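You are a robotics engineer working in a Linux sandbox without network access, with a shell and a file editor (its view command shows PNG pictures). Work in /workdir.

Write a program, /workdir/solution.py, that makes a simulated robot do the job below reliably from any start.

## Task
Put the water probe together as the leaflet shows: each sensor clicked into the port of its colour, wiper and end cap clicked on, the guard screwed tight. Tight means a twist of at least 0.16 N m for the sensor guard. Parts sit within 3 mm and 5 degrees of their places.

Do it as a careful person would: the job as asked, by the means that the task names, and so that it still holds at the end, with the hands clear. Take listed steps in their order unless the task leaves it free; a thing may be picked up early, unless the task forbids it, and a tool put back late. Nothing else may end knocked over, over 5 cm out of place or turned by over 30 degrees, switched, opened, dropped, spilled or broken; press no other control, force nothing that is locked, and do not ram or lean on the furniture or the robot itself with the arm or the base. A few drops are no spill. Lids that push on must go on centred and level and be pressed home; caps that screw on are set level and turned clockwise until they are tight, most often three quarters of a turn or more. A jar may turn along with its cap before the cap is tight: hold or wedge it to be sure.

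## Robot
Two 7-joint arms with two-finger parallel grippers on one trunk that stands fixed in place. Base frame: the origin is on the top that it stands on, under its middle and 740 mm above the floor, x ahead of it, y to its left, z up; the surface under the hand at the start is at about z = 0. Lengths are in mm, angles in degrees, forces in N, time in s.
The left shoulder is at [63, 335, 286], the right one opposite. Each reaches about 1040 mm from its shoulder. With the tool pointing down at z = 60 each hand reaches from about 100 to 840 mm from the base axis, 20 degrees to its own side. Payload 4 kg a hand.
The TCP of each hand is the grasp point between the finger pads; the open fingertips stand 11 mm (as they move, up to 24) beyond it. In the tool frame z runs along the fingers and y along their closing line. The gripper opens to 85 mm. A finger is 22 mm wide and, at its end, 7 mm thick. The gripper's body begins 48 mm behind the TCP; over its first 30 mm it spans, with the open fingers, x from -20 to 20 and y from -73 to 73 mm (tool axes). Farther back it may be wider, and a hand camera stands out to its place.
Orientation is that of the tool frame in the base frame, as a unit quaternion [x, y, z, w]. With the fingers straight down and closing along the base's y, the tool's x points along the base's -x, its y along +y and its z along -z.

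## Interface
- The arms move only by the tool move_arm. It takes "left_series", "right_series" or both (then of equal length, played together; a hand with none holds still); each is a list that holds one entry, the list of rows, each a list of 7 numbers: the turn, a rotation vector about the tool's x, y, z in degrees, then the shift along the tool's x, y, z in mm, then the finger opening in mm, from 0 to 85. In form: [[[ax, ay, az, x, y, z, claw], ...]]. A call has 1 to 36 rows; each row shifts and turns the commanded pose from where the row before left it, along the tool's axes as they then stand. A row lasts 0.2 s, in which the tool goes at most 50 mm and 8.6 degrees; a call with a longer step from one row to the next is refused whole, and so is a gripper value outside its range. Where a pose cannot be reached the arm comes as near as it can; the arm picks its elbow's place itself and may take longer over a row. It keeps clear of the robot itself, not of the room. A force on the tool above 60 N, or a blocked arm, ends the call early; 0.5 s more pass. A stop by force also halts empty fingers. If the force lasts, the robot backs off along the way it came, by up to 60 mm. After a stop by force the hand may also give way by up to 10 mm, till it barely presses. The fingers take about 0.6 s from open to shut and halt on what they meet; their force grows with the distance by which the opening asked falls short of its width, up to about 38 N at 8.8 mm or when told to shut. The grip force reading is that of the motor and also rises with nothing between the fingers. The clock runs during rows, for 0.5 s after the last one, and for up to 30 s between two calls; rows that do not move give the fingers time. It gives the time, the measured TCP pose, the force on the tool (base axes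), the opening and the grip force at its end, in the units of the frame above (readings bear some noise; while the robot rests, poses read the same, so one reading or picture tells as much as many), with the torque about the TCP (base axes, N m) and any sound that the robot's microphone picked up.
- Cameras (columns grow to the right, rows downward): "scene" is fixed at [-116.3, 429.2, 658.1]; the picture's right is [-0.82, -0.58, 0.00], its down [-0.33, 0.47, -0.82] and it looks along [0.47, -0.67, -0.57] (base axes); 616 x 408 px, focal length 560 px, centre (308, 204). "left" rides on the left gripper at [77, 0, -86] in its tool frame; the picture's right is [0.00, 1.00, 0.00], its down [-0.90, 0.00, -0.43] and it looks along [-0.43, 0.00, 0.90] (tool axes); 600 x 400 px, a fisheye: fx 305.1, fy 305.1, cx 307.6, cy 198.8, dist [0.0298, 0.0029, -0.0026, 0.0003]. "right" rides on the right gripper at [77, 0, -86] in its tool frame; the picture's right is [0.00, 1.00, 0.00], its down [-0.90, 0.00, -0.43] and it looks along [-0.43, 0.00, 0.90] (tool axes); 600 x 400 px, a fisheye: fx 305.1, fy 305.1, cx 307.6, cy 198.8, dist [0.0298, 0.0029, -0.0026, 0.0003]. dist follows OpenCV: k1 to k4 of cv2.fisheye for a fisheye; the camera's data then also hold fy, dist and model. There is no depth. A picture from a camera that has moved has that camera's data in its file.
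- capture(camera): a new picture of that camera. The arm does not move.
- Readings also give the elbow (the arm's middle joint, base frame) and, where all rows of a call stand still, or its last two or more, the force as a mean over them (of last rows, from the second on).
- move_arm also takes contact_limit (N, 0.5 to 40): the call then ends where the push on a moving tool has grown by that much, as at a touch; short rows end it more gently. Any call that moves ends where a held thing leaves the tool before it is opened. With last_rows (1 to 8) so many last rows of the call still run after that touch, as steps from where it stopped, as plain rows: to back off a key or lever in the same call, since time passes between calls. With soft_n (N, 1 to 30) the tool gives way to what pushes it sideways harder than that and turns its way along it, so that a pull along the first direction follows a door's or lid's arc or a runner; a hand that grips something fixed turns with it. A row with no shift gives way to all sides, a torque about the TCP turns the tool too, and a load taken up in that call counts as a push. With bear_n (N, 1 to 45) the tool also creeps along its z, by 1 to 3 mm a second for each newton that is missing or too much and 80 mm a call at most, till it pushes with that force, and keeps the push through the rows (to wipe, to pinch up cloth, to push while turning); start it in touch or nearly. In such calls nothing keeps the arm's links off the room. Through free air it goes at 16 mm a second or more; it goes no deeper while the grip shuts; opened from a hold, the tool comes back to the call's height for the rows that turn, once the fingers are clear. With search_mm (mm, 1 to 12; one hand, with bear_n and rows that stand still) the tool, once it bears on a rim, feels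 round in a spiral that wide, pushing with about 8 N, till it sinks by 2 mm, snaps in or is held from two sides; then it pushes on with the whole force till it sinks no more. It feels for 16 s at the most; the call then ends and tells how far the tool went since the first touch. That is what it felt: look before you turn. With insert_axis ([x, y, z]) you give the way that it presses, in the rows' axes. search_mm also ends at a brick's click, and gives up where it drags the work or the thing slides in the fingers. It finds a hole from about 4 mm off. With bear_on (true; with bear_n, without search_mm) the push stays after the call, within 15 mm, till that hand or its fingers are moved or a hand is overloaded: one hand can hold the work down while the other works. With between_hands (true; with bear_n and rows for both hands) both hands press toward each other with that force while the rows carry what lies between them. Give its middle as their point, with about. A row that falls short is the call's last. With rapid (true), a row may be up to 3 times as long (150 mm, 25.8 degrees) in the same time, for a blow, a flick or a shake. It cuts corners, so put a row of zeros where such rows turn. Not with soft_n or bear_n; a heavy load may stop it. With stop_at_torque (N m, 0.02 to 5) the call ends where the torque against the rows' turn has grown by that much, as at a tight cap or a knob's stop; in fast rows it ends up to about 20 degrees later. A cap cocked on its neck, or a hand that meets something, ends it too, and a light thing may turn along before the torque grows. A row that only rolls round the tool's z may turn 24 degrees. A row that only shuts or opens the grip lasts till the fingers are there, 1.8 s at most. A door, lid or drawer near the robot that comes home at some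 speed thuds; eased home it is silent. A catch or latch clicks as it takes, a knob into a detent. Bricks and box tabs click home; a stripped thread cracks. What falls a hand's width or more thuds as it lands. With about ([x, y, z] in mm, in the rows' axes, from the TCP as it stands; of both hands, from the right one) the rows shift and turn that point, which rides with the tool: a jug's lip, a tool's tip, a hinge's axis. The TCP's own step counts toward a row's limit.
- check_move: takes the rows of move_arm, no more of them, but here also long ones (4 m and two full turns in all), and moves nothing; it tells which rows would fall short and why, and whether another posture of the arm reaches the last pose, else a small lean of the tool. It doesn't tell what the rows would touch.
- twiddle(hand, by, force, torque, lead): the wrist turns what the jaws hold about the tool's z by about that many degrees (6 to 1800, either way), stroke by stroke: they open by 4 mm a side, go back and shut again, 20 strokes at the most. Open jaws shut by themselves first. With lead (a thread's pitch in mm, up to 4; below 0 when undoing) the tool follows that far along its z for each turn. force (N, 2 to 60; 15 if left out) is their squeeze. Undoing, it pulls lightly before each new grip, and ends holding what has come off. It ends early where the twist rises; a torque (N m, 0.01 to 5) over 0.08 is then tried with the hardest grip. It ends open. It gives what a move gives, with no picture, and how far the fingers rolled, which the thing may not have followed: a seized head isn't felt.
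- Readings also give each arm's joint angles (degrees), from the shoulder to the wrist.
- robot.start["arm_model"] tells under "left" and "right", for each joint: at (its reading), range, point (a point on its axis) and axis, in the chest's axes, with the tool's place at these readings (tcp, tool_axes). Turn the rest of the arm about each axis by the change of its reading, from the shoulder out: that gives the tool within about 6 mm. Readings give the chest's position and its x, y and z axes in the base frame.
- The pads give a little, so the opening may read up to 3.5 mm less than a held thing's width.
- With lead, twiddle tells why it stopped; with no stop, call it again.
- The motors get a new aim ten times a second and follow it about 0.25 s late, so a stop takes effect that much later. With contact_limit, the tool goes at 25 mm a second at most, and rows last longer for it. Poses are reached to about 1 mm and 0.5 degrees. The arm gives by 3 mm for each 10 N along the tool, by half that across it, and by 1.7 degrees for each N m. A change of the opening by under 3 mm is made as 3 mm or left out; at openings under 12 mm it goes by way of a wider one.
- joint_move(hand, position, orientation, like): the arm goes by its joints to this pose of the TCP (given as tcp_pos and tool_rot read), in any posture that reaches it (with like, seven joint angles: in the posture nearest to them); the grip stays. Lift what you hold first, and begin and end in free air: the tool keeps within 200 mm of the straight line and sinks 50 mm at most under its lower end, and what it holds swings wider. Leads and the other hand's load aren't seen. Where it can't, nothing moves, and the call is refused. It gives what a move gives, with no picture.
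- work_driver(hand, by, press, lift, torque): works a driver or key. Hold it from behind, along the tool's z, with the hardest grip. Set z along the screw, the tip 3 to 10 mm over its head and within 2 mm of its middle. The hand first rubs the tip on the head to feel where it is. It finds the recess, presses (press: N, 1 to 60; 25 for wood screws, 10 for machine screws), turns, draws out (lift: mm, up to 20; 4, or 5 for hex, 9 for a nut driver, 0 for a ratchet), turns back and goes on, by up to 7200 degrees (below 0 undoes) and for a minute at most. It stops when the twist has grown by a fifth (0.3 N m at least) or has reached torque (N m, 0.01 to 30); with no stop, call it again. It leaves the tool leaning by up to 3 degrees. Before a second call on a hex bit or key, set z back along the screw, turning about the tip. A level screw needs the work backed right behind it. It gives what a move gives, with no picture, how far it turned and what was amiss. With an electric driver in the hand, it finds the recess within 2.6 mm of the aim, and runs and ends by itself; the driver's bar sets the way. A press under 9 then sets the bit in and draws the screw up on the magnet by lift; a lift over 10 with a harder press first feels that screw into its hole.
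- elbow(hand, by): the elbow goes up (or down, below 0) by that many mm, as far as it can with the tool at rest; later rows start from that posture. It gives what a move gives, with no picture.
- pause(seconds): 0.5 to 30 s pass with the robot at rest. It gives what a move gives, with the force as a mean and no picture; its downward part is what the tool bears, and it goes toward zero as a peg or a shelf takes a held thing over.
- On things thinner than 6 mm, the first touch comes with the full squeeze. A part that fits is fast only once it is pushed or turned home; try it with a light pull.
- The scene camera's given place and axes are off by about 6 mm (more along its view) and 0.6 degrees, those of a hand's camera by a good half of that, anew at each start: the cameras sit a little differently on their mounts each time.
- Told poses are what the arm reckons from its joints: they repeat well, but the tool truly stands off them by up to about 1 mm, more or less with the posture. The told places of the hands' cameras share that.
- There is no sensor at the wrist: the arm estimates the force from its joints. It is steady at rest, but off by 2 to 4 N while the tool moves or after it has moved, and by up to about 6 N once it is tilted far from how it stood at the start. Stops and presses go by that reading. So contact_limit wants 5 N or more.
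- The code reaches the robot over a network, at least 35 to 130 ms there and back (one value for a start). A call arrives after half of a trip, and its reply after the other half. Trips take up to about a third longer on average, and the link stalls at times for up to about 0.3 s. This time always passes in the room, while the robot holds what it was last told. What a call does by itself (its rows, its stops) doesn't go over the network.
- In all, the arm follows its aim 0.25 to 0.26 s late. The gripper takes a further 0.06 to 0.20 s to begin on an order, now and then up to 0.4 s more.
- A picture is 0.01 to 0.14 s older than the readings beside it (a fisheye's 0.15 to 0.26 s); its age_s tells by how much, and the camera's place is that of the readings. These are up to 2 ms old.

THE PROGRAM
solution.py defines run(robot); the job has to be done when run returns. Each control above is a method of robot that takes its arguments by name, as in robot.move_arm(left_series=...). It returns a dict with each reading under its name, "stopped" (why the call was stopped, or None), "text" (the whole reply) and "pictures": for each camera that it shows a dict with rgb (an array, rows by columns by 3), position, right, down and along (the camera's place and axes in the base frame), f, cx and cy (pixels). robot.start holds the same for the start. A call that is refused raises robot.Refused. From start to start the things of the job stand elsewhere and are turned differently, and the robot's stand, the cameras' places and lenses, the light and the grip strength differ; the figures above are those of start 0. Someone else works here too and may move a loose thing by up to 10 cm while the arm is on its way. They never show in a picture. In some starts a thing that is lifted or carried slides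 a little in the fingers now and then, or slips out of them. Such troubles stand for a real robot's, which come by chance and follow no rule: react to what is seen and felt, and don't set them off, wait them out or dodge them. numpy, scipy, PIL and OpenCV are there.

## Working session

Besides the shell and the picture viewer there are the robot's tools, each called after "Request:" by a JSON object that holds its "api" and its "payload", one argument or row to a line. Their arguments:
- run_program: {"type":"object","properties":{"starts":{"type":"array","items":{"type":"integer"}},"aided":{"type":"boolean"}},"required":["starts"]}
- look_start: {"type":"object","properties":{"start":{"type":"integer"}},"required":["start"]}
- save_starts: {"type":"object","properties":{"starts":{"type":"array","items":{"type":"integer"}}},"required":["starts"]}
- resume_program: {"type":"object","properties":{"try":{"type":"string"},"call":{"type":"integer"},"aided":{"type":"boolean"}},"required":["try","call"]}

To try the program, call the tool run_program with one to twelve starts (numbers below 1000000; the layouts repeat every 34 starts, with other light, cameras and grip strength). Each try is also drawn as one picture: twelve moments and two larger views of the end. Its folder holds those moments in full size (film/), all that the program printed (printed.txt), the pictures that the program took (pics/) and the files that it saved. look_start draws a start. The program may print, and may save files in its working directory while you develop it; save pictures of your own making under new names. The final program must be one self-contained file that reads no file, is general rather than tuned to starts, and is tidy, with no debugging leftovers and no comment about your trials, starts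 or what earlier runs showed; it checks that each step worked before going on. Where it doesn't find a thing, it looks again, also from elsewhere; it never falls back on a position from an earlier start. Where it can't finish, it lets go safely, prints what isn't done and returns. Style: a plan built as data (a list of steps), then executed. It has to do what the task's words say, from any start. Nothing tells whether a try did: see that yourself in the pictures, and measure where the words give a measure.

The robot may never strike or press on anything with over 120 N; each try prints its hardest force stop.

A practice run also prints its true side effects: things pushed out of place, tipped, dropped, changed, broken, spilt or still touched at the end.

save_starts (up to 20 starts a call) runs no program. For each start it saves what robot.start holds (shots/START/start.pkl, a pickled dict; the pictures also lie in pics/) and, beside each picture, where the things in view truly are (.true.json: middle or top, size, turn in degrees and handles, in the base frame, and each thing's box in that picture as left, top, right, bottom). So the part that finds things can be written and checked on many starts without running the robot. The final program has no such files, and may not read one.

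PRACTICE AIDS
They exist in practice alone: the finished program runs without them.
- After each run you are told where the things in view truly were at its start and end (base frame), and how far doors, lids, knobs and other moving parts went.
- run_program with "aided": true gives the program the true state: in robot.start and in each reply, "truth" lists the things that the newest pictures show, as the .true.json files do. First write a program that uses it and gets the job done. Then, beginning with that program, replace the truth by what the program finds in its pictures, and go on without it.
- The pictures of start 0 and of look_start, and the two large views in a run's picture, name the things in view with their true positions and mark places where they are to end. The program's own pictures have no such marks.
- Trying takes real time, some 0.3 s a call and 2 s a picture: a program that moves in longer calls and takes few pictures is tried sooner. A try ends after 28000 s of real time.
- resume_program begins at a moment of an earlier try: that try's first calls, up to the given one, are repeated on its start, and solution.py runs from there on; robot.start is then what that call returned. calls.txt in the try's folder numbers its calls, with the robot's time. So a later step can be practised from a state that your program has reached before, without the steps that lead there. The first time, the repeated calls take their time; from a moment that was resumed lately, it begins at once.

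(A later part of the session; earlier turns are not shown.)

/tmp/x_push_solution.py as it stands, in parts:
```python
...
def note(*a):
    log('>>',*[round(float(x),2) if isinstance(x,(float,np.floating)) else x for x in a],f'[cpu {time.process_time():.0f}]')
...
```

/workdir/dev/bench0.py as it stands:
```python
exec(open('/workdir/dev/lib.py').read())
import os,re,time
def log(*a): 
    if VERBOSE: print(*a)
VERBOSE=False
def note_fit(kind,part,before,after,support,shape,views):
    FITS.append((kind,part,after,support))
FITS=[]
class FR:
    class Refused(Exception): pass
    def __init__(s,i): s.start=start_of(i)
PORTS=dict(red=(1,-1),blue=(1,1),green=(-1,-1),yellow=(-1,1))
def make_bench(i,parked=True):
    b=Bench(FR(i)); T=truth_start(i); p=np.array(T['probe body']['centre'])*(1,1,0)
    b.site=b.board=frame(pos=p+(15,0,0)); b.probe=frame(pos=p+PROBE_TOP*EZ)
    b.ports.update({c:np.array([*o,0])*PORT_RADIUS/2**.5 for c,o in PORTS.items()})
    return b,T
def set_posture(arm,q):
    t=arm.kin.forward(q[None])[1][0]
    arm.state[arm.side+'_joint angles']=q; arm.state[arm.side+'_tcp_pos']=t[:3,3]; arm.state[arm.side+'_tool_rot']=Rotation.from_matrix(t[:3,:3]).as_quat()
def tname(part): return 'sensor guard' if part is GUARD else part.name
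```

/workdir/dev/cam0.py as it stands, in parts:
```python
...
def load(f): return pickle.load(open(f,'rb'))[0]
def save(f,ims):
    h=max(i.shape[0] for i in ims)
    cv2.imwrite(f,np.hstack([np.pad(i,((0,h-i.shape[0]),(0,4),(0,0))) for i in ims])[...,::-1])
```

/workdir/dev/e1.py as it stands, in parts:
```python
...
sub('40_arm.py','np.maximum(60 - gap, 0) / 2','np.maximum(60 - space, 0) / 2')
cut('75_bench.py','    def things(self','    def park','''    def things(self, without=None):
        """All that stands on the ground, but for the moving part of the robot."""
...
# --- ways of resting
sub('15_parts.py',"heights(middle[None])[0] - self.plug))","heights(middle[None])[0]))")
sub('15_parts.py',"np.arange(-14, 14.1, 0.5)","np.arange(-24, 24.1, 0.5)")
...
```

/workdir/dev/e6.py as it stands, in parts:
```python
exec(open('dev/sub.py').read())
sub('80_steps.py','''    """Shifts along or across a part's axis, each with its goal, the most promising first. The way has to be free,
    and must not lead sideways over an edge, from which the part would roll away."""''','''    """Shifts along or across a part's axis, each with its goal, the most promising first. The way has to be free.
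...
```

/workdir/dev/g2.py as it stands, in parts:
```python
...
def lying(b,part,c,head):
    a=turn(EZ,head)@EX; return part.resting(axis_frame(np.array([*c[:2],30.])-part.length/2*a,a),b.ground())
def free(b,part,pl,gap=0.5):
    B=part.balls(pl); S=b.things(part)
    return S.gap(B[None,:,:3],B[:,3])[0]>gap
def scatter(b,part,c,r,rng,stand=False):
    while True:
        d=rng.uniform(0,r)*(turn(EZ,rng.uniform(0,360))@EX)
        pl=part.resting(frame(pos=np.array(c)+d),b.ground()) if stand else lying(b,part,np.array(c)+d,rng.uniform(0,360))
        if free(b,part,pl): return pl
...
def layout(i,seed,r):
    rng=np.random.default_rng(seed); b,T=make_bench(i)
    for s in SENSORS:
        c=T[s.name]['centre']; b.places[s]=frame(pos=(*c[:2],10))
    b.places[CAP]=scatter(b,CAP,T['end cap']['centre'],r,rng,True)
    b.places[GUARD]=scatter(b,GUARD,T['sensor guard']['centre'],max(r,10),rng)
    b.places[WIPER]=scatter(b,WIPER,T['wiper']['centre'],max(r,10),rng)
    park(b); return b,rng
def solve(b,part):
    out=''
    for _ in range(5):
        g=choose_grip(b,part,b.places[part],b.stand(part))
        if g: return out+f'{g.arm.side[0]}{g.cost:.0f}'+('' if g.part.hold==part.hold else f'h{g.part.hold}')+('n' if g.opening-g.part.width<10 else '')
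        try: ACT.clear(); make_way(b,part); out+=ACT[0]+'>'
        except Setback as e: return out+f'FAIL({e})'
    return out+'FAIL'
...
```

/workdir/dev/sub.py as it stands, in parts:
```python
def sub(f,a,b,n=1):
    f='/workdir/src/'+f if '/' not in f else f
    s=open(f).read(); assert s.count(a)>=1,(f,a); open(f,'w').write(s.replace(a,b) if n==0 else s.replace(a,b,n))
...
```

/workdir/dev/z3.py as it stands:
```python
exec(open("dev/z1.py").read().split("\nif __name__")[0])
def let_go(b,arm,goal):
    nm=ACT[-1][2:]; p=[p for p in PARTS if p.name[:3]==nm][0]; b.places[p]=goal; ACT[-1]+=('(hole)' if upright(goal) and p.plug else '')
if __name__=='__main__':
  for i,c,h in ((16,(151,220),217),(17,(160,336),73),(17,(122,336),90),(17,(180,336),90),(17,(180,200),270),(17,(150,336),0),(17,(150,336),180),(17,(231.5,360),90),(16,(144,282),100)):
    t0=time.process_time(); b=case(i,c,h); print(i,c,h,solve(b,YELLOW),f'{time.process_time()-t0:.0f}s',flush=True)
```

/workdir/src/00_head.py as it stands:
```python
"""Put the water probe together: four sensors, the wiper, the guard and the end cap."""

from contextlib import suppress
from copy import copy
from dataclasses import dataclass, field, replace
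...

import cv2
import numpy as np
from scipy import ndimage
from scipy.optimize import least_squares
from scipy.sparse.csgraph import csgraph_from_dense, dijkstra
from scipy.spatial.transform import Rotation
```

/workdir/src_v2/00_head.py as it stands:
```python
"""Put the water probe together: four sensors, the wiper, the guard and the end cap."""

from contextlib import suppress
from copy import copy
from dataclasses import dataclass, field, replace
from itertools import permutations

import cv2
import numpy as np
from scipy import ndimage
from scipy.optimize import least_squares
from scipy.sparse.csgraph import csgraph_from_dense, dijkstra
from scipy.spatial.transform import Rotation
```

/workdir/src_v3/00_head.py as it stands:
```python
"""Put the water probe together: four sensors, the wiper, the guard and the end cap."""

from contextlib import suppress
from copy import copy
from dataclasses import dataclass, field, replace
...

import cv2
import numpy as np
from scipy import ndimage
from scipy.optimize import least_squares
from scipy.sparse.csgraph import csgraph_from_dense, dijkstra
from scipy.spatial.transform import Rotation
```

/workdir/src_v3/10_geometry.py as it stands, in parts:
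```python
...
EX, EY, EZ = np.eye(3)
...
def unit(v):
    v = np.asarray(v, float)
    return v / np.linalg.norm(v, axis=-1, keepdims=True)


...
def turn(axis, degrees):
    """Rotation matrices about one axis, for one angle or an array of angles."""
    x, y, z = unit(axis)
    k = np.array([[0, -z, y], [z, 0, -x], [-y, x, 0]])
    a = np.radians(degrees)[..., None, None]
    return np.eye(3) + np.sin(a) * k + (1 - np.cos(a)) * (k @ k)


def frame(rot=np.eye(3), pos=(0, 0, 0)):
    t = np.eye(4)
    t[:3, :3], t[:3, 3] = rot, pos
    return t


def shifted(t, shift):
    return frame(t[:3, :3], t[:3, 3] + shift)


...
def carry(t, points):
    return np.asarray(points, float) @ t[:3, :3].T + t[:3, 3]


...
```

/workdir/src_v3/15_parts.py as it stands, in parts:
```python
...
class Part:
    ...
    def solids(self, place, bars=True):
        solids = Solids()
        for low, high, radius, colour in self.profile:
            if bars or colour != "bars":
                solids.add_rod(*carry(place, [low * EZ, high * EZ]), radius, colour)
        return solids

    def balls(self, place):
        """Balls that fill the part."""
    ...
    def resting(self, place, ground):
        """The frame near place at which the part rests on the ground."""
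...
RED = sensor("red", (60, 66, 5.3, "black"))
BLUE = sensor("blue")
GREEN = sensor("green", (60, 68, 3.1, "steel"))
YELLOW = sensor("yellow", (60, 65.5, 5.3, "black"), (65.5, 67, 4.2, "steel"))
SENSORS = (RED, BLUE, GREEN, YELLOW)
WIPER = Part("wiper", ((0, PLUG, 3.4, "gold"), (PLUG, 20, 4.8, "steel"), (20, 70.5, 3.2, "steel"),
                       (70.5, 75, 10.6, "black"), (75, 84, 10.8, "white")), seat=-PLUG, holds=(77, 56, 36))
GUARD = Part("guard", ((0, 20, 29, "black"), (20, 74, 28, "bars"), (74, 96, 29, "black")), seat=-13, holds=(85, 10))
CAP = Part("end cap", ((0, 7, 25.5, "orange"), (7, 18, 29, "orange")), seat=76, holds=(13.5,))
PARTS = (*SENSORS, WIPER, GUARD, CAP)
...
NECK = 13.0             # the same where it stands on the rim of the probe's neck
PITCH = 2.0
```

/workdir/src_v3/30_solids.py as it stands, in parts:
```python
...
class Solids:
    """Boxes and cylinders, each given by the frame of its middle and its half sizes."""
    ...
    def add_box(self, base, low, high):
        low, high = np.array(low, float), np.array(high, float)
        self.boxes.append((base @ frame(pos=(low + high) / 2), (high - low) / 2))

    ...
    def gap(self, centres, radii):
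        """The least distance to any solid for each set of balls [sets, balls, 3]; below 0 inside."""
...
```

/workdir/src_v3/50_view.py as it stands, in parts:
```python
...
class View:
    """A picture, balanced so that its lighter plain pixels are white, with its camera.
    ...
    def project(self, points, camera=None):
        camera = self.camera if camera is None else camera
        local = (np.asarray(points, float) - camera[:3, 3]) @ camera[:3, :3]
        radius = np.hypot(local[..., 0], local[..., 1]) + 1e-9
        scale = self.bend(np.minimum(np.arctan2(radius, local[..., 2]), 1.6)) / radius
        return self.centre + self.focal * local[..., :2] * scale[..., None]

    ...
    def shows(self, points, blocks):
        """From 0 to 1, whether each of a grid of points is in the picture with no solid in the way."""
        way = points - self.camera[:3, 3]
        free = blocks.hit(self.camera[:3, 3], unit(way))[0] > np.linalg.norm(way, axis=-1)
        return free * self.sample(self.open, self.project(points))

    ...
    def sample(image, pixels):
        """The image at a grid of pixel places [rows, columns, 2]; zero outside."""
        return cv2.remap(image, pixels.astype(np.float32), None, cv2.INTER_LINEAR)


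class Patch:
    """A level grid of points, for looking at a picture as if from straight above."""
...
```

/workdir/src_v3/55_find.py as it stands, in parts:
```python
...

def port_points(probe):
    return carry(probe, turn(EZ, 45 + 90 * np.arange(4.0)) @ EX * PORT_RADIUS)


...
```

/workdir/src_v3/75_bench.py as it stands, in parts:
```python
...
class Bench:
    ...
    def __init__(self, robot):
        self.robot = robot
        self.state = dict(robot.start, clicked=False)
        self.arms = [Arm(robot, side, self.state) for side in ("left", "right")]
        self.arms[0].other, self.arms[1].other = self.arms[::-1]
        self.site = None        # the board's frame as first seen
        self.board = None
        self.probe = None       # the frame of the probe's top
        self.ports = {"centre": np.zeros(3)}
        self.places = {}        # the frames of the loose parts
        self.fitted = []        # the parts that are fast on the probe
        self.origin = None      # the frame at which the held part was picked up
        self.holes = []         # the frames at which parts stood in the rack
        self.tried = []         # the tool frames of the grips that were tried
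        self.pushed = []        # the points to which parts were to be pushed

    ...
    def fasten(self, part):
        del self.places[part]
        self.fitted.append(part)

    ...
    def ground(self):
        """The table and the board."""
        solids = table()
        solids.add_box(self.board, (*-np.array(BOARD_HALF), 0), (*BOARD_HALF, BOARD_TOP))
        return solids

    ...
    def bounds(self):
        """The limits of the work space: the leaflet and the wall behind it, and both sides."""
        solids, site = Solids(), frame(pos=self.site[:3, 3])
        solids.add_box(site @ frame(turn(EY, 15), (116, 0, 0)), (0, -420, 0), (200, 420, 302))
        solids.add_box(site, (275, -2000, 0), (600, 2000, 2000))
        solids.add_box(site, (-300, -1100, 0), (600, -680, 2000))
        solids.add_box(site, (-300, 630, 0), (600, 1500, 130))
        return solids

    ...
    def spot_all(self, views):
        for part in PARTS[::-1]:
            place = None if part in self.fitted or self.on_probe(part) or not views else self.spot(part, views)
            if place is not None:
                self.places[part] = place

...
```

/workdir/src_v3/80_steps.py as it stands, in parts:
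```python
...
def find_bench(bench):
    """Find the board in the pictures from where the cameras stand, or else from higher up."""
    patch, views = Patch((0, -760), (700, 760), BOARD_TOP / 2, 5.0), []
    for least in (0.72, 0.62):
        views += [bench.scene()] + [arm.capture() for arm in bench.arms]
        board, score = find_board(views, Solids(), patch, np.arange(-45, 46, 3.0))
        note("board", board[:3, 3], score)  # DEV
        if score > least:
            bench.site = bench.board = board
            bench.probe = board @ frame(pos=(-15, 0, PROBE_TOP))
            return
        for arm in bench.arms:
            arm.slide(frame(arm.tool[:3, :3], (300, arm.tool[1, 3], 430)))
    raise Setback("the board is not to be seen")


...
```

```bash
cd /workdir && cat dev/lib.py | head -40; cat > dev/lf.py <<'EOF'
exec(open('/workdir/dev/bench0.py').read())
TRUE={56:(483,261,-88),67:(491,106,-91),68:(498,-81,-89),69:(493,222,-93),71:(499,-164,-91),72:(502,-74,-91),73:(500,180,-92),74:(498,54,-90),75:(493,170,-89),76:(494,218,-90),77:(488,114,-91),78:(498,-165,-92)}
class FA:
    calibrated=True
    def __init__(s,state,side,mount): s.state,s.side,s.mount=state,side,mount
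    def read(s,n): return np.array(s.state[f'{s.side}_{n}'],float)
def survey_views(d):
    L=open(d+'/log.txt').read().split('>> STEP click')[0]
    n=int(re.findall(r'view (\d+)',L)[-1]); bd=[float(v) for v in re.findall(r'>> board \[([^\]]*)\]',L)[-1].split()]
    raw=[pickle.load(open(f'{d}/v{k:03d}.pkl','rb')) for k in range(3,n+1)]
    mounts={r[3]:r[4] for r in raw if r[4] is not None}
    views=[]
    for p,_,st,side,_ in raw:
        p=dict(p); p['rgb']=cv2.imdecode(p['rgb'],1); views.append(View(p,FA(st,side,mounts[side])))
    return views,frame(pos=bd)
def find_leaflet(views, blocks, site):
    """The frame of the leaflet's foot: that at which the views agree best on the print of its leaning face."""
    sheet = Patch((-200, -150), (-20, 150), 0, 3.0)
    face = sheet.points @ turn(EY, 90 + LEAN).T
    lights = [cv2.GaussianBlur(np.log(view.rgb[..., 1] + 0.1), (0, 0), 1.5) for view in views]
    def foot(x): return frame(turn(EZ, x[1]), site[:3, 3] + x[0] * EX)
    masks = [cv2.erode(view.shows(carry(foot((135, 0)), face), blocks).astype(np.float32), np.ones((7, 7))) for view in views]
    def agreement(x):
        points = carry(foot(x), face)
        prints = [view.sample(light, view.project(points)) for view, light in zip(views, lights)]
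        prints = np.array([mask * np.tanh(5 * (light - cv2.blur(light, (7, 7)))) for light, mask in zip(prints, masks)])
        return (prints.sum(axis=0) ** 2).sum() / (prints ** 2).sum()
    best = max(product(range(110, 170, 4), (-4, 0, 4)), key=agreement)
    from scipy.optimize import minimize
    r = minimize(lambda x: -agreement(x), best, method='Nelder-Mead', options=dict(xatol=.2, fatol=1e-3, initial_simplex=best+np.array([(0,0),(2,0),(0,2)])))
    return foot(r.x), -r.fun, r.x, r.nfev, np.median([agreement((x,0)) for x in (100,180)])
LEAN=15
if __name__=='__main__':
  for s,(cx,cy,yaw) in TRUE.items():
    views,site=survey_views(f'runs/048_start{s}'); t0=time.process_time()
    f,v,x,n,base=find_leaflet(views,Solids(),site)
    a=np.radians(yaw+90); tx=cx-72.5/np.cos(a)-(site[1,3]-cy)*np.tan(a)
    print(s,len(views),f'x {f[0,3]:.1f} true {tx:.1f} yaw {x[1]:.1f} true {yaw+90} score {v:.2f} base {base:.2f} n {n} {time.process_time()-t0:.1f}s',flush=True)
EOF
OMP_NUM_THREADS=1 python dev/lf.py
```

```text
import sys,pickle,json,glob
for f in ['src/00_head.py','dev/trace.py']+sorted(glob.glob('/workdir/src/[1-9]*.py')):
    f=f if f.startswith('/') else '/workdir/'+f
    exec(compile(open(f).read(),f,'exec'))
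class FakeArm:
    def __init__(s): s.mount=np.eye(4); s.calibrated=False
def grid_img(view,o,ex,ey,xr,yr,res,grid=10,gamma=1):
    xs=np.arange(xr[0],xr[1],res);ys=np.arange(yr[0],yr[1],res)
    X=np.array(o)+xs[None,:,None]*np.array(ex)+ys[:,None,None]*np.array(ey)
    uv=view.project(X).astype(np.float32)
    im=cv2.remap(view.picture['rgb'],uv[...,0],uv[...,1],cv2.INTER_CUBIC)
    im=(255*(im/255.)**gamma).astype(np.uint8)
    if grid:
        for g in range(int(np.ceil(xr[0]/grid))*grid,int(xr[1]),grid):
            c=int(round((g-xr[0])/res)); im[::4,c]=(0,255,255) if g else (255,0,0); cv2.putText(im,str(g),(c+1,10),0,.33,(255,0,255))
        for g in range(int(np.ceil(yr[0]/grid))*grid,int(yr[1]),grid):
            c=int(round((g-yr[0])/res)); im[c,::4]=(0,255,255) if g else (255,0,0); cv2.putText(im,str(g),(1,c-1),0,.33,(255,0,255))
    return im
def save(f,ims,cols=None):
    cols=cols or len(ims); h=max(i.shape[0] for i in ims)
    rows=[np.hstack([np.pad(i,((0,max(j.shape[0] for j in ims[k:k+cols])-i.shape[0]),(0,3),(0,0))) for i in ims[k:k+cols]]) for k in range(0,len(ims),cols)]
    w=max(r.shape[1] for r in rows)
    cv2.imwrite(f,np.vstack([np.pad(r,((0,3),(0,w-r.shape[1]),(0,0))) for r in rows])[...,::-1].astype(np.uint8))
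class FakeArm:
    def __init__(s,w=85,mount=None): s.mount=np.eye(4) if mount is None else mount; s.calibrated=mount is not None; s.w=w
    def read(s,n): return s.w
def start_of(i): return pickle.load(open(f'/workdir/shots/{i}/start.pkl','rb'))
def truth_start(i):
    T={}
    for c in ('left','right','scene'):
        for t in json.load(open(f'/workdir/shots/{i}/pics/000_{c}.true.json'))['things']: T[t['name']]=t
    return T
def overlay(v,shape,blocks=None,crop=True,scale=3,size=150):
    im=np.clip(v.rgb**.7*190,0,255).astype(np.uint8)
    im=cv2.resize(im,None,fx=scale,fy=scale,interpolation=cv2.INTER_CUBIC)
    P,px,n,c=outline(v,shape,blocks or Solids())
    for p in px: cv2.circle(im,tuple(np.rint((p+.5)*scale-.5).astype(int).tolist()),1,(255,0,255),-1)
    if crop and len(px):
        m=(px.min(0)+px.max(0))/2*scale; h=max(np.ptp(px,axis=0).max()*scale/2+25,100)
        M=np.array([[size/h,0,size-m[0]*size/h],[0,size/h,size-m[1]*size/h]])
56 14 x 415.7 true 411.6 yaw 2.1 true 2 score 4.84 base 1.03 n 23 0.3s
67 14 x 423.3 true 418.9 yaw -0.9 true -1 score 5.06 base 1.18 n 20 0.3s
68 14 x 430.9 true 427.1 yaw 0.4 true 1 score 4.86 base 1.07 n 20 0.3s
69 14 x 426.7 true 420.8 yaw -2.4 true -3 score 4.53 base 1.01 n 22 0.3s
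71 14 x 432.5 true 426.4 yaw -1.1 true -1 score 5.89 base 1.24 n 22 0.3s
72 14 x 438.4 true 431.3 yaw -0.2 true -1 score 4.50 base 1.34 n 23 0.3s
73 14 x 432.9 true 429.2 yaw -2.4 true -2 score 4.11 base 1.00 n 23 0.3s
74 14 x 430.5 true 425.5 yaw -0.6 true 0 score 4.90 base 1.26 n 24 0.3s
75 14 x 425.6 true 421.2 yaw 0.6 true 1 score 5.89 base 1.21 n 23 0.3s
76 14 x 426.0 true 421.5 yaw 0.1 true 0 score 4.85 base 1.05 n 22 0.3s
77 14 x 420.9 true 415.8 yaw -1.4 true -1 score 5.36 base 0.89 n 29 0.3s
78 14 x 429.8 true 425.3 yaw -2.6 true -2 score 4.94 base 1.21 n 20 0.3s
```

```bash
cd /workdir && cat > dev/lf2.py <<'EOF'
exec(open('/workdir/dev/lf.py').read().split('def find_leaflet')[0])
LEAN=15
def find_leaflet(views, blocks, site):
    face = Patch((-230, -345), (-15, 345), 0, 3.0).points @ turn(EY, 90 + LEAN).T
    lights = [cv2.GaussianBlur(np.log(view.rgb[..., 1] + 0.1), (0, 0), 1.5) for view in views]
    def foot(x): return frame(turn(EZ, x[1]), site[:3, 3] + x[0] * EX)
    masks = [cv2.erode(view.shows(carry(foot((135, 0)), face), blocks).astype(np.float32), np.ones((7, 7))) for view in views]
    def agreement(x):
        points = carry(foot(x), face)
        prints = [view.sample(light, view.project(points)) for view, light in zip(views, lights)]
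        prints = np.array([mask * np.tanh(5 * (light - cv2.blur(light, (7, 7)))) for light, mask in zip(prints, masks)])
        own = (prints ** 2).sum(axis=(0,1))
        return ((prints.sum(axis=0) ** 2).sum(axis=0) - own) / (own + 5)
    best = max(product(range(110, 170, 4), (-4, 0, 4)), key=lambda x: agreement(x).sum())
    best = max(best + np.array(list(product((-2,-1,0,1,2), (-2,-1,0,1,2)))), key=lambda x: agreement(x).sum())
    a=agreement(best)
    w=ndimage.uniform_filter1d(np.tanh(2*a), 134, mode='constant')
    return foot(best), best, face[0, np.argmax(w), 1], w.max(), a
if __name__=='__main__':
  rows=[]
  for s,(cx,cy,yaw) in TRUE.items():
    views,site=survey_views(f'runs/048_start{s}'); t0=time.process_time()
    f,x,dy,v,a=find_leaflet(views,Solids(),site)
    an=np.radians(yaw+90); tx=cx-72.5/np.cos(an)-(site[1,3]-cy)*np.tan(an)
    print(s,len(views),f'x {f[0,3]:.1f} true {tx:.1f} yaw {x[1]:.1f} true {yaw+90} y {site[1,3]+dy:.0f} true {cy-72*np.sin(an):.0f} score {v:.2f} {time.process_time()-t0:.1f}s',flush=True)
    im=np.full((70,len(a)*4,3),255,np.uint8)
    for k,val in enumerate(a): cv2.line(im,(k*4,60),(k*4,int(60-val*10)),(0,0,0),3)
    for e in (-210,210): c=int((cy-72*np.sin(an)+e-site[1,3]+345)/3*4); cv2.line(im,(c,0),(c,69),(255,0,0),1)
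    rows.append(im)
  save('/tmp/lf.png',rows,1)
EOF
OMP_NUM_THREADS=1 python dev/lf2.py
```

```text
56 14 x 415.9 true 411.6 yaw 2.0 true 2 y 242 true 258 score 0.87 0.7s
67 14 x 423.7 true 418.9 yaw -1.0 true -1 y 109 true 107 score 0.93 0.7s
68 14 x 431.6 true 427.1 yaw 1.0 true 1 y -90 true -82 score 0.92 0.7s
69 14 x 426.0 true 420.8 yaw -3.0 true -3 y 210 true 226 score 0.91 0.7s
71 14 x 432.1 true 426.4 yaw -1.0 true -1 y -181 true -163 score 0.99 0.7s
72 14 x 439.3 true 431.3 yaw -1.0 true -1 y -50 true -73 score 0.96 0.8s
73 14 x 433.6 true 429.2 yaw -2.0 true -2 y 164 true 183 score 0.89 0.7s
74 14 x 431.0 true 425.5 yaw 0.0 true 0 y 32 true 54 score 0.90 0.7s
75 14 x 425.8 true 421.2 yaw 0.0 true 1 y 179 true 169 score 0.94 0.7s
76 14 x 426.1 true 421.5 yaw 0.0 true 0 y 218 true 218 score 0.97 0.7s
77 14 x 421.2 true 415.8 yaw -1.0 true -1 y 110 true 115 score 0.90 0.7s
78 14 x 430.8 true 425.3 yaw -2.0 true -2 y -170 true -162 score 0.95 0.7s
```

View /tmp/lf.png

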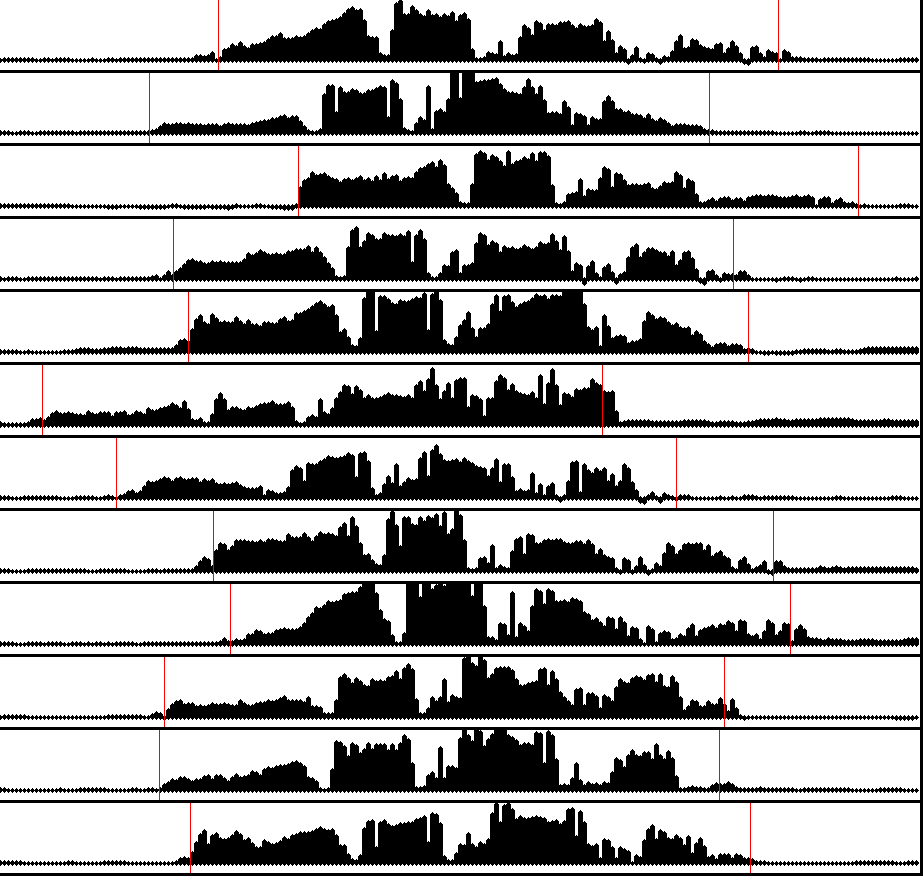

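```bash
cd /workdir && cat src/00_head.py && python - <<'EOF'
exec(open('dev/sub.py').read())
sub('15_parts.py','''PITCH = 2.0
''','''PITCH = 2.0
LEAFLET_HALF = 210.0
LEAFLET_LEAN = 15.0
''')
sub('55_find.py','''def port_points(probe):
''','''def find_leaflet(views, site):
    """The frame of the leaflet's foot, behind the board, at which the views agree best on the print
    of its leaning face; and how well they do."""
    face = Patch((-230, -345), (-15, 345), 0, 3.0).points @ turn(EY, 90 + LEAFLET_LEAN).T
    lights = [cv2.GaussianBlur(np.log(view.rgb[..., 1] + 0.1), (0, 0), 1.5) for view in views]

    def foot(behind, yaw):
        return frame(turn(EZ, yaw), site[:3, 3] + behind * EX)

    def agreement(guess):
        points = carry(foot(*guess), face)
        prints = [view.sample(light, view.project(points)) for view, light in zip(views, lights)]
        prints = np.array(masks) * [np.tanh(5 * (light - cv2.blur(light, (7, 7)))) for light in prints]
        own = (prints ** 2).sum(axis=(0, 1))
        return ((prints.sum(axis=0) ** 2).sum(axis=0) - own) / (own + 5)

    masks = [cv2.erode(view.sample(view.open, view.project(carry(foot(135, 0), face))), np.ones((7, 7)))
             for view in views]
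    best = max(product(range(106, 180, 4), (-4, 0, 4)), key=lambda guess: agreement(guess).sum())
    best = max(np.add(best, list(product(range(-2, 3), repeat=2))), key=lambda guess: agreement(guess).sum())
    scores = ndimage.uniform_filter1d(np.tanh(2 * agreement(best)), int(2 * LEAFLET_HALF / 3) + 6, mode="constant")
    return foot(*best) @ frame(pos=(-4, face[0, np.argmax(scores), 1], 0)), scores.max()


def port_points(probe):
''')
sub('75_bench.py','''        self.board = None
''','''        self.board = None
        self.leaflet = None     # the frame of its foot, and how far to either side it is kept clear of
''')
sub('75_bench.py','''        solids, site = Solids(), frame(pos=self.site[:3, 3])
        solids.add_box(site @ frame(turn(EY, 15), (116, 0, 0)), (0, -420, 0), (200, 420, 302))
''','''        solids, site = Solids(), frame(pos=self.site[:3, 3])
        foot, half = self.leaflet or (shifted(site, 116 * EX), 2 * LEAFLET_HALF)
        solids.add_box(foot @ frame(turn(EY, LEAFLET_LEAN)), (0, -half, 0), (200, half, 302))
''')
sub('80_steps.py','''    bench.site = bench.board
    bench.spot_all(views)
''','''    bench.site = bench.board
    foot, score = find_leaflet(views, bench.site)
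    note("leaflet", foot[:3, 3], np.degrees(foot[1, 0]), score)  # DEV
    if score > 0.6:
        bench.leaflet = foot, LEAFLET_HALF + 50
    bench.spot_all(views)
''')
EOF
cat > dev/lf3.py <<'EOF'
exec(open('/workdir/dev/lf.py').read().split('def find_leaflet')[0])
for s,(cx,cy,yaw) in TRUE.items():
    views,site=survey_views(f'runs/048_start{s}'); t0=time.process_time()
    f,v=find_leaflet(views,site)
    an=np.radians(yaw+90); ty=cy-72.5*np.sin(an); tx=cx-72.5*np.cos(an)
    print(s,f'x {f[0,3]:.1f} true {tx:.1f} yaw {np.degrees(f[1,0]):.1f} true {yaw+90} y {f[1,3]:.0f} true {ty:.0f} score {v:.2f} {time.process_time()-t0:.1f}s', 'shifted site', find_leaflet(views,shifted(site,-90*EX))[1].round(2),flush=True)
EOF
OMP_NUM_THREADS=1 python dev/lf3.py
```

```text
"""Put the water probe together: four sensors, the wiper, the guard and the end cap."""

from contextlib import suppress
from copy import copy
from dataclasses import dataclass, field, replace
from itertools import permutations, product

import cv2
import numpy as np
from scipy import ndimage
from scipy.optimize import least_squares
from scipy.sparse.csgraph import csgraph_from_dense, dijkstra
from scipy.spatial.transform import Rotation

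56 x 411.2 true 410.5 yaw 2.0 true 2 y 250 true 258 score 0.84 0.9s shifted site 0.6
67 x 419.3 true 418.5 yaw -1.0 true -1 y 109 true 107 score 0.88 0.9s shifted site 0.4
68 x 425.9 true 425.5 yaw 1.0 true 1 y -75 true -82 score 0.86 0.9s shifted site 0.44
69 x 421.8 true 420.6 yaw -3.0 true -3 y 228 true 226 score 0.87 1.0s shifted site 0.52
71 x 428.0 true 426.5 yaw -1.0 true -1 y -175 true -163 score 0.96 0.9s shifted site 0.53
72 x 433.6 true 429.5 yaw -1.0 true -1 y -68 true -73 score 0.95 1.0s shifted site 0.59
73 x 428.0 true 427.5 yaw -2.0 true -2 y 185 true 183 score 0.83 1.0s shifted site 0.4
74 x 427.0 true 425.5 yaw 0.0 true 0 y 53 true 54 score 0.87 1.0s shifted site 0.47
75 x 421.8 true 420.5 yaw 0.0 true 1 y 191 true 169 score 0.93 1.0s shifted site 0.41
76 x 422.1 true 421.5 yaw 0.0 true 0 y 221 true 218 score 0.95 0.9s shifted site 0.48
77 x 417.1 true 415.5 yaw -1.0 true -1 y 128 true 115 score 0.87 1.0s shifted site 0.28
78 x 427.1 true 425.5 yaw -2.0 true -2 y -161 true -162 score 0.92 1.0s shifted site 0.53
```

```bash
cd /workdir && python - <<'EOF'
exec(open('dev/sub.py').read())
sub('55_find.py','frame(pos=(-4, face','frame(pos=(-5, face')
sub('80_steps.py','''    if score > 0.6:
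        bench.leaflet''','''    if score > 0.7:
        bench.leaflet''')
EOF
cat > dev/z5.py <<'EOF'
exec(open("dev/z3.py").read().split("\nif __name__")[0])
_mb=make_bench
def make_bench(i,parked=True):
    b,T=_mb(i); L=T.get('water probe leaflet') or dict(centre=(492,b.site[1,3],0),yaw=-90)
    r=turn(EZ,L['yaw']+90); b.leaflet=frame(r,np.array([*L['centre'][:2],0.])-72.5*r[:,0]),260
    return b,T
def travel_on(b,part,pl,d,n):
    for _ in range(int(n/2)):
        nx=part.resting(shifted(pl,2*d),b.ground()); mid=carry(nx,part.length/2*EZ); B=part.balls(nx)
        if not free(b,part,nx,-0.5) or mid[2]>carry(pl,part.length/2*EZ)[2]+1 or mid[0]<0: break
        if part!=CAP and b.ground().gap(B[None,:,:3],B[:,3])[0]<-1 and (B[:,2]-B[:,3]).max()<7: break
        pl=nx
    return pl
def land(b,part,rng,mode):
    if mode=='gap':
        while True:
            c=(rng.uniform(330,400),b.probe[1,3]+rng.uniform(-200,200)*rng.uniform(.3,1),0)
            pl=part.resting(frame(pos=c),b.ground()) if part==CAP else lying(b,part,c,rng.choice([90,270])+rng.normal(0,20))
            if free(b,part,pl): break
        d=EX if part==CAP else np.cross(EZ,unit(pl[:3,2]*(1,1,0))); d=d*np.sign(d[0])
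        return travel_on(b,part,pl,d,rng.uniform(20,100))
    c=carry(b.board,(-75,127,0)) if part in SENSORS and rng.random()<.6 else b.probe[:3,3]
    while True:
        pl=scatter(b,part,c,130,rng,part==CAP)
        if abs(pl[2,2])<0.2 or part==CAP: break
    if part in SENSORS or part==GUARD:
        d=np.cross(EZ,unit(pl[:3,2]*(1,1,0)))*rng.choice([-1,1])
        pl=travel_on(b,part,pl,d,rng.uniform(0,250))
    return pl
def setup(seed,mode):
    b,rng=layout(seed%34,seed,5)
    victim=[RED,CAP,GREEN,YELLOW,BLUE,CAP,WIPER,WIPER,GUARD,CAP][seed%10]
    for part in PARTS:
        if part in SENSORS: b.holes.append(b.places[part])
        if part==victim: break
        b.fasten(part)
    b.places[part]=land(b,part,rng,mode); return b,part
if __name__=='__main__':
  for seed in eval(sys.argv[2]):
    t0=time.process_time(); b,part=setup(seed,sys.argv[1]); pl=b.places[part]; B=part.balls(pl)
    d=f"c{np.round(carry(pl,part.length/2*EZ)-b.probe[:3,3]*(0,1,0))} h{np.degrees(np.arctan2(pl[1,2],pl[0,2])):.0f} wall{b.bounds().gap(B[None,:,:3],B[:,3])[0]:.0f}"
    r=solve(b,part)
    if r.endswith('>FAIL'): r+=solve(b,part)
    print(seed,b.probe[1,3],part.name[:3],d,r,f'{time.process_time()-t0:.0f}s',flush=True)
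EOF
export OMP_NUM_THREADS=1; (timeout 560 python dev/z5.py gap "range(0,20)" > /tmp/a.txt 2>&1 &  timeout 560 python dev/z5.py gap "range(20,40)" > /tmp/b.txt 2>&1; wait); cat /tmp/a.txt /tmp/b.txt
```

```text
0 -170.0 red c[383. 136.  14.] h-137 wall19 l72 1s
1 230.0 end c[ 386. -156.   17.] h0 wall2 r51 3s
2 180.0 gre c[357.  43.   6.] h83 wall1 pushrA12z8L32>pushrA25z8L32>pushrA25z8L32>pushrA12z8L32>FAIL(the green sensor is shut in) 67s
3 -170.0 yel c[418. 100.   6.] h-80 wall1 pushlA12z5L32>FAIL(the yellow sensor is shut in) 22s
4 30.0 blu c[410.  23.   6.] h-45 wall-0 FAIL(the blue sensor is shut in) 8s
5 230.0 end c[371. 151.  17.] h0 wall38 l40 2s
6 30.0 wip c[416. -48.   8.] h-86 wall-0 pushlA12z5L32>pushlA25z5L32>pushlA25z8L32>mvend>pushlA25z10L45>FAILpushlA25z8L32>pushlA25z8L32>pushrA25z8L32>pushrA25z4L18>pushrA25z6L18>FAIL 360s
7 130.0 wip c[407.  47.   8.] h85 wall1 pushrA85z8L32>mvend>pushrA125z8L32>l124 70s
8 230.0 gua c[370.   6.  37.] h-73 wall20 r66 3s
9 130.0 end c[ 387. -174.   17.] h0 wall2 r44 2s
20 230.0 red c[402. -21.   6.] h77 wall7 pushrA12z8L32>pushrA25z8L32>pushrA12z11L45>pushrA12z11L45>pushrA12z11L45>FAILpushrA12z7L32>pushrA12z7L32>pushrA12z7L32>pushrA12z8L45>FAIL(the red sensor is shut in) 127s
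21 230.0 end c[397.  88.   9.] h0 wall1 l75 2s
22 230.0 gre c[353.  34.  14.] h-47 wall37 r118 5s
23 230.0 yel c[424. -12.   6.] h-96 wall-0 pushlA12z8L32>pushlA12z8L32>pushrA12z8L32>pushrA12z8L32>pushrA12z8L32>FAILFAIL(the yellow sensor is shut in) 70s
24 -170.0 blu c[377.  70.  14.] h-55 wall26 l164h22 5s
25 30.0 end c[400. -92.   9.] h0 wall0 r51 2s
26 230.0 wip c[408. -63.   8.] h81 wall-0 pushrA12z6L18>pushrA12z6L18>pushrA12z8L32>pushrA12z8L32>pushlA12z8L32>FAILpushlA12z8L32>pushrA12z8L32>pushrA12z10L45>pushrA12z8L32>FAIL(the wiper is shut in) 119s
27 30.0 wip c[389.  91.  12.] h47 wall0 mvend>pushrX50z13L18>l103 23s
28 230.0 gua c[393.  43.  35.] h74 wall-0 l134h10 5s
29 -170.0 end c[392. -89.   9.] h0 wall0 r71 2s
30 -170.0 red c[393.  24.   9.] h100 wall20 pushrA25z5L18>l96 23s
31 30.0 end c[390. -79.   9.] h0 wall0 r55 2s
32 -170.0 gre c[419.  46.   6.] h99 wall0 pushrA12z8L32>pushlA12z8L32>pushlA12z8L32>pushlA12z8L32>pushlA12z8L32>FAILpushlA12z8L32>FAIL(the green sensor is shut in) 76s
33 130.0 yel c[ 372. -171.   14.] h67 wall30 mvyel>r117 51s
34 -170.0 blu c[377.   4.  14.] h85 wall43 mvblu>l79 27s
35 230.0 end c[403. 141.   9.] h0 wall-0 l67 2s
```

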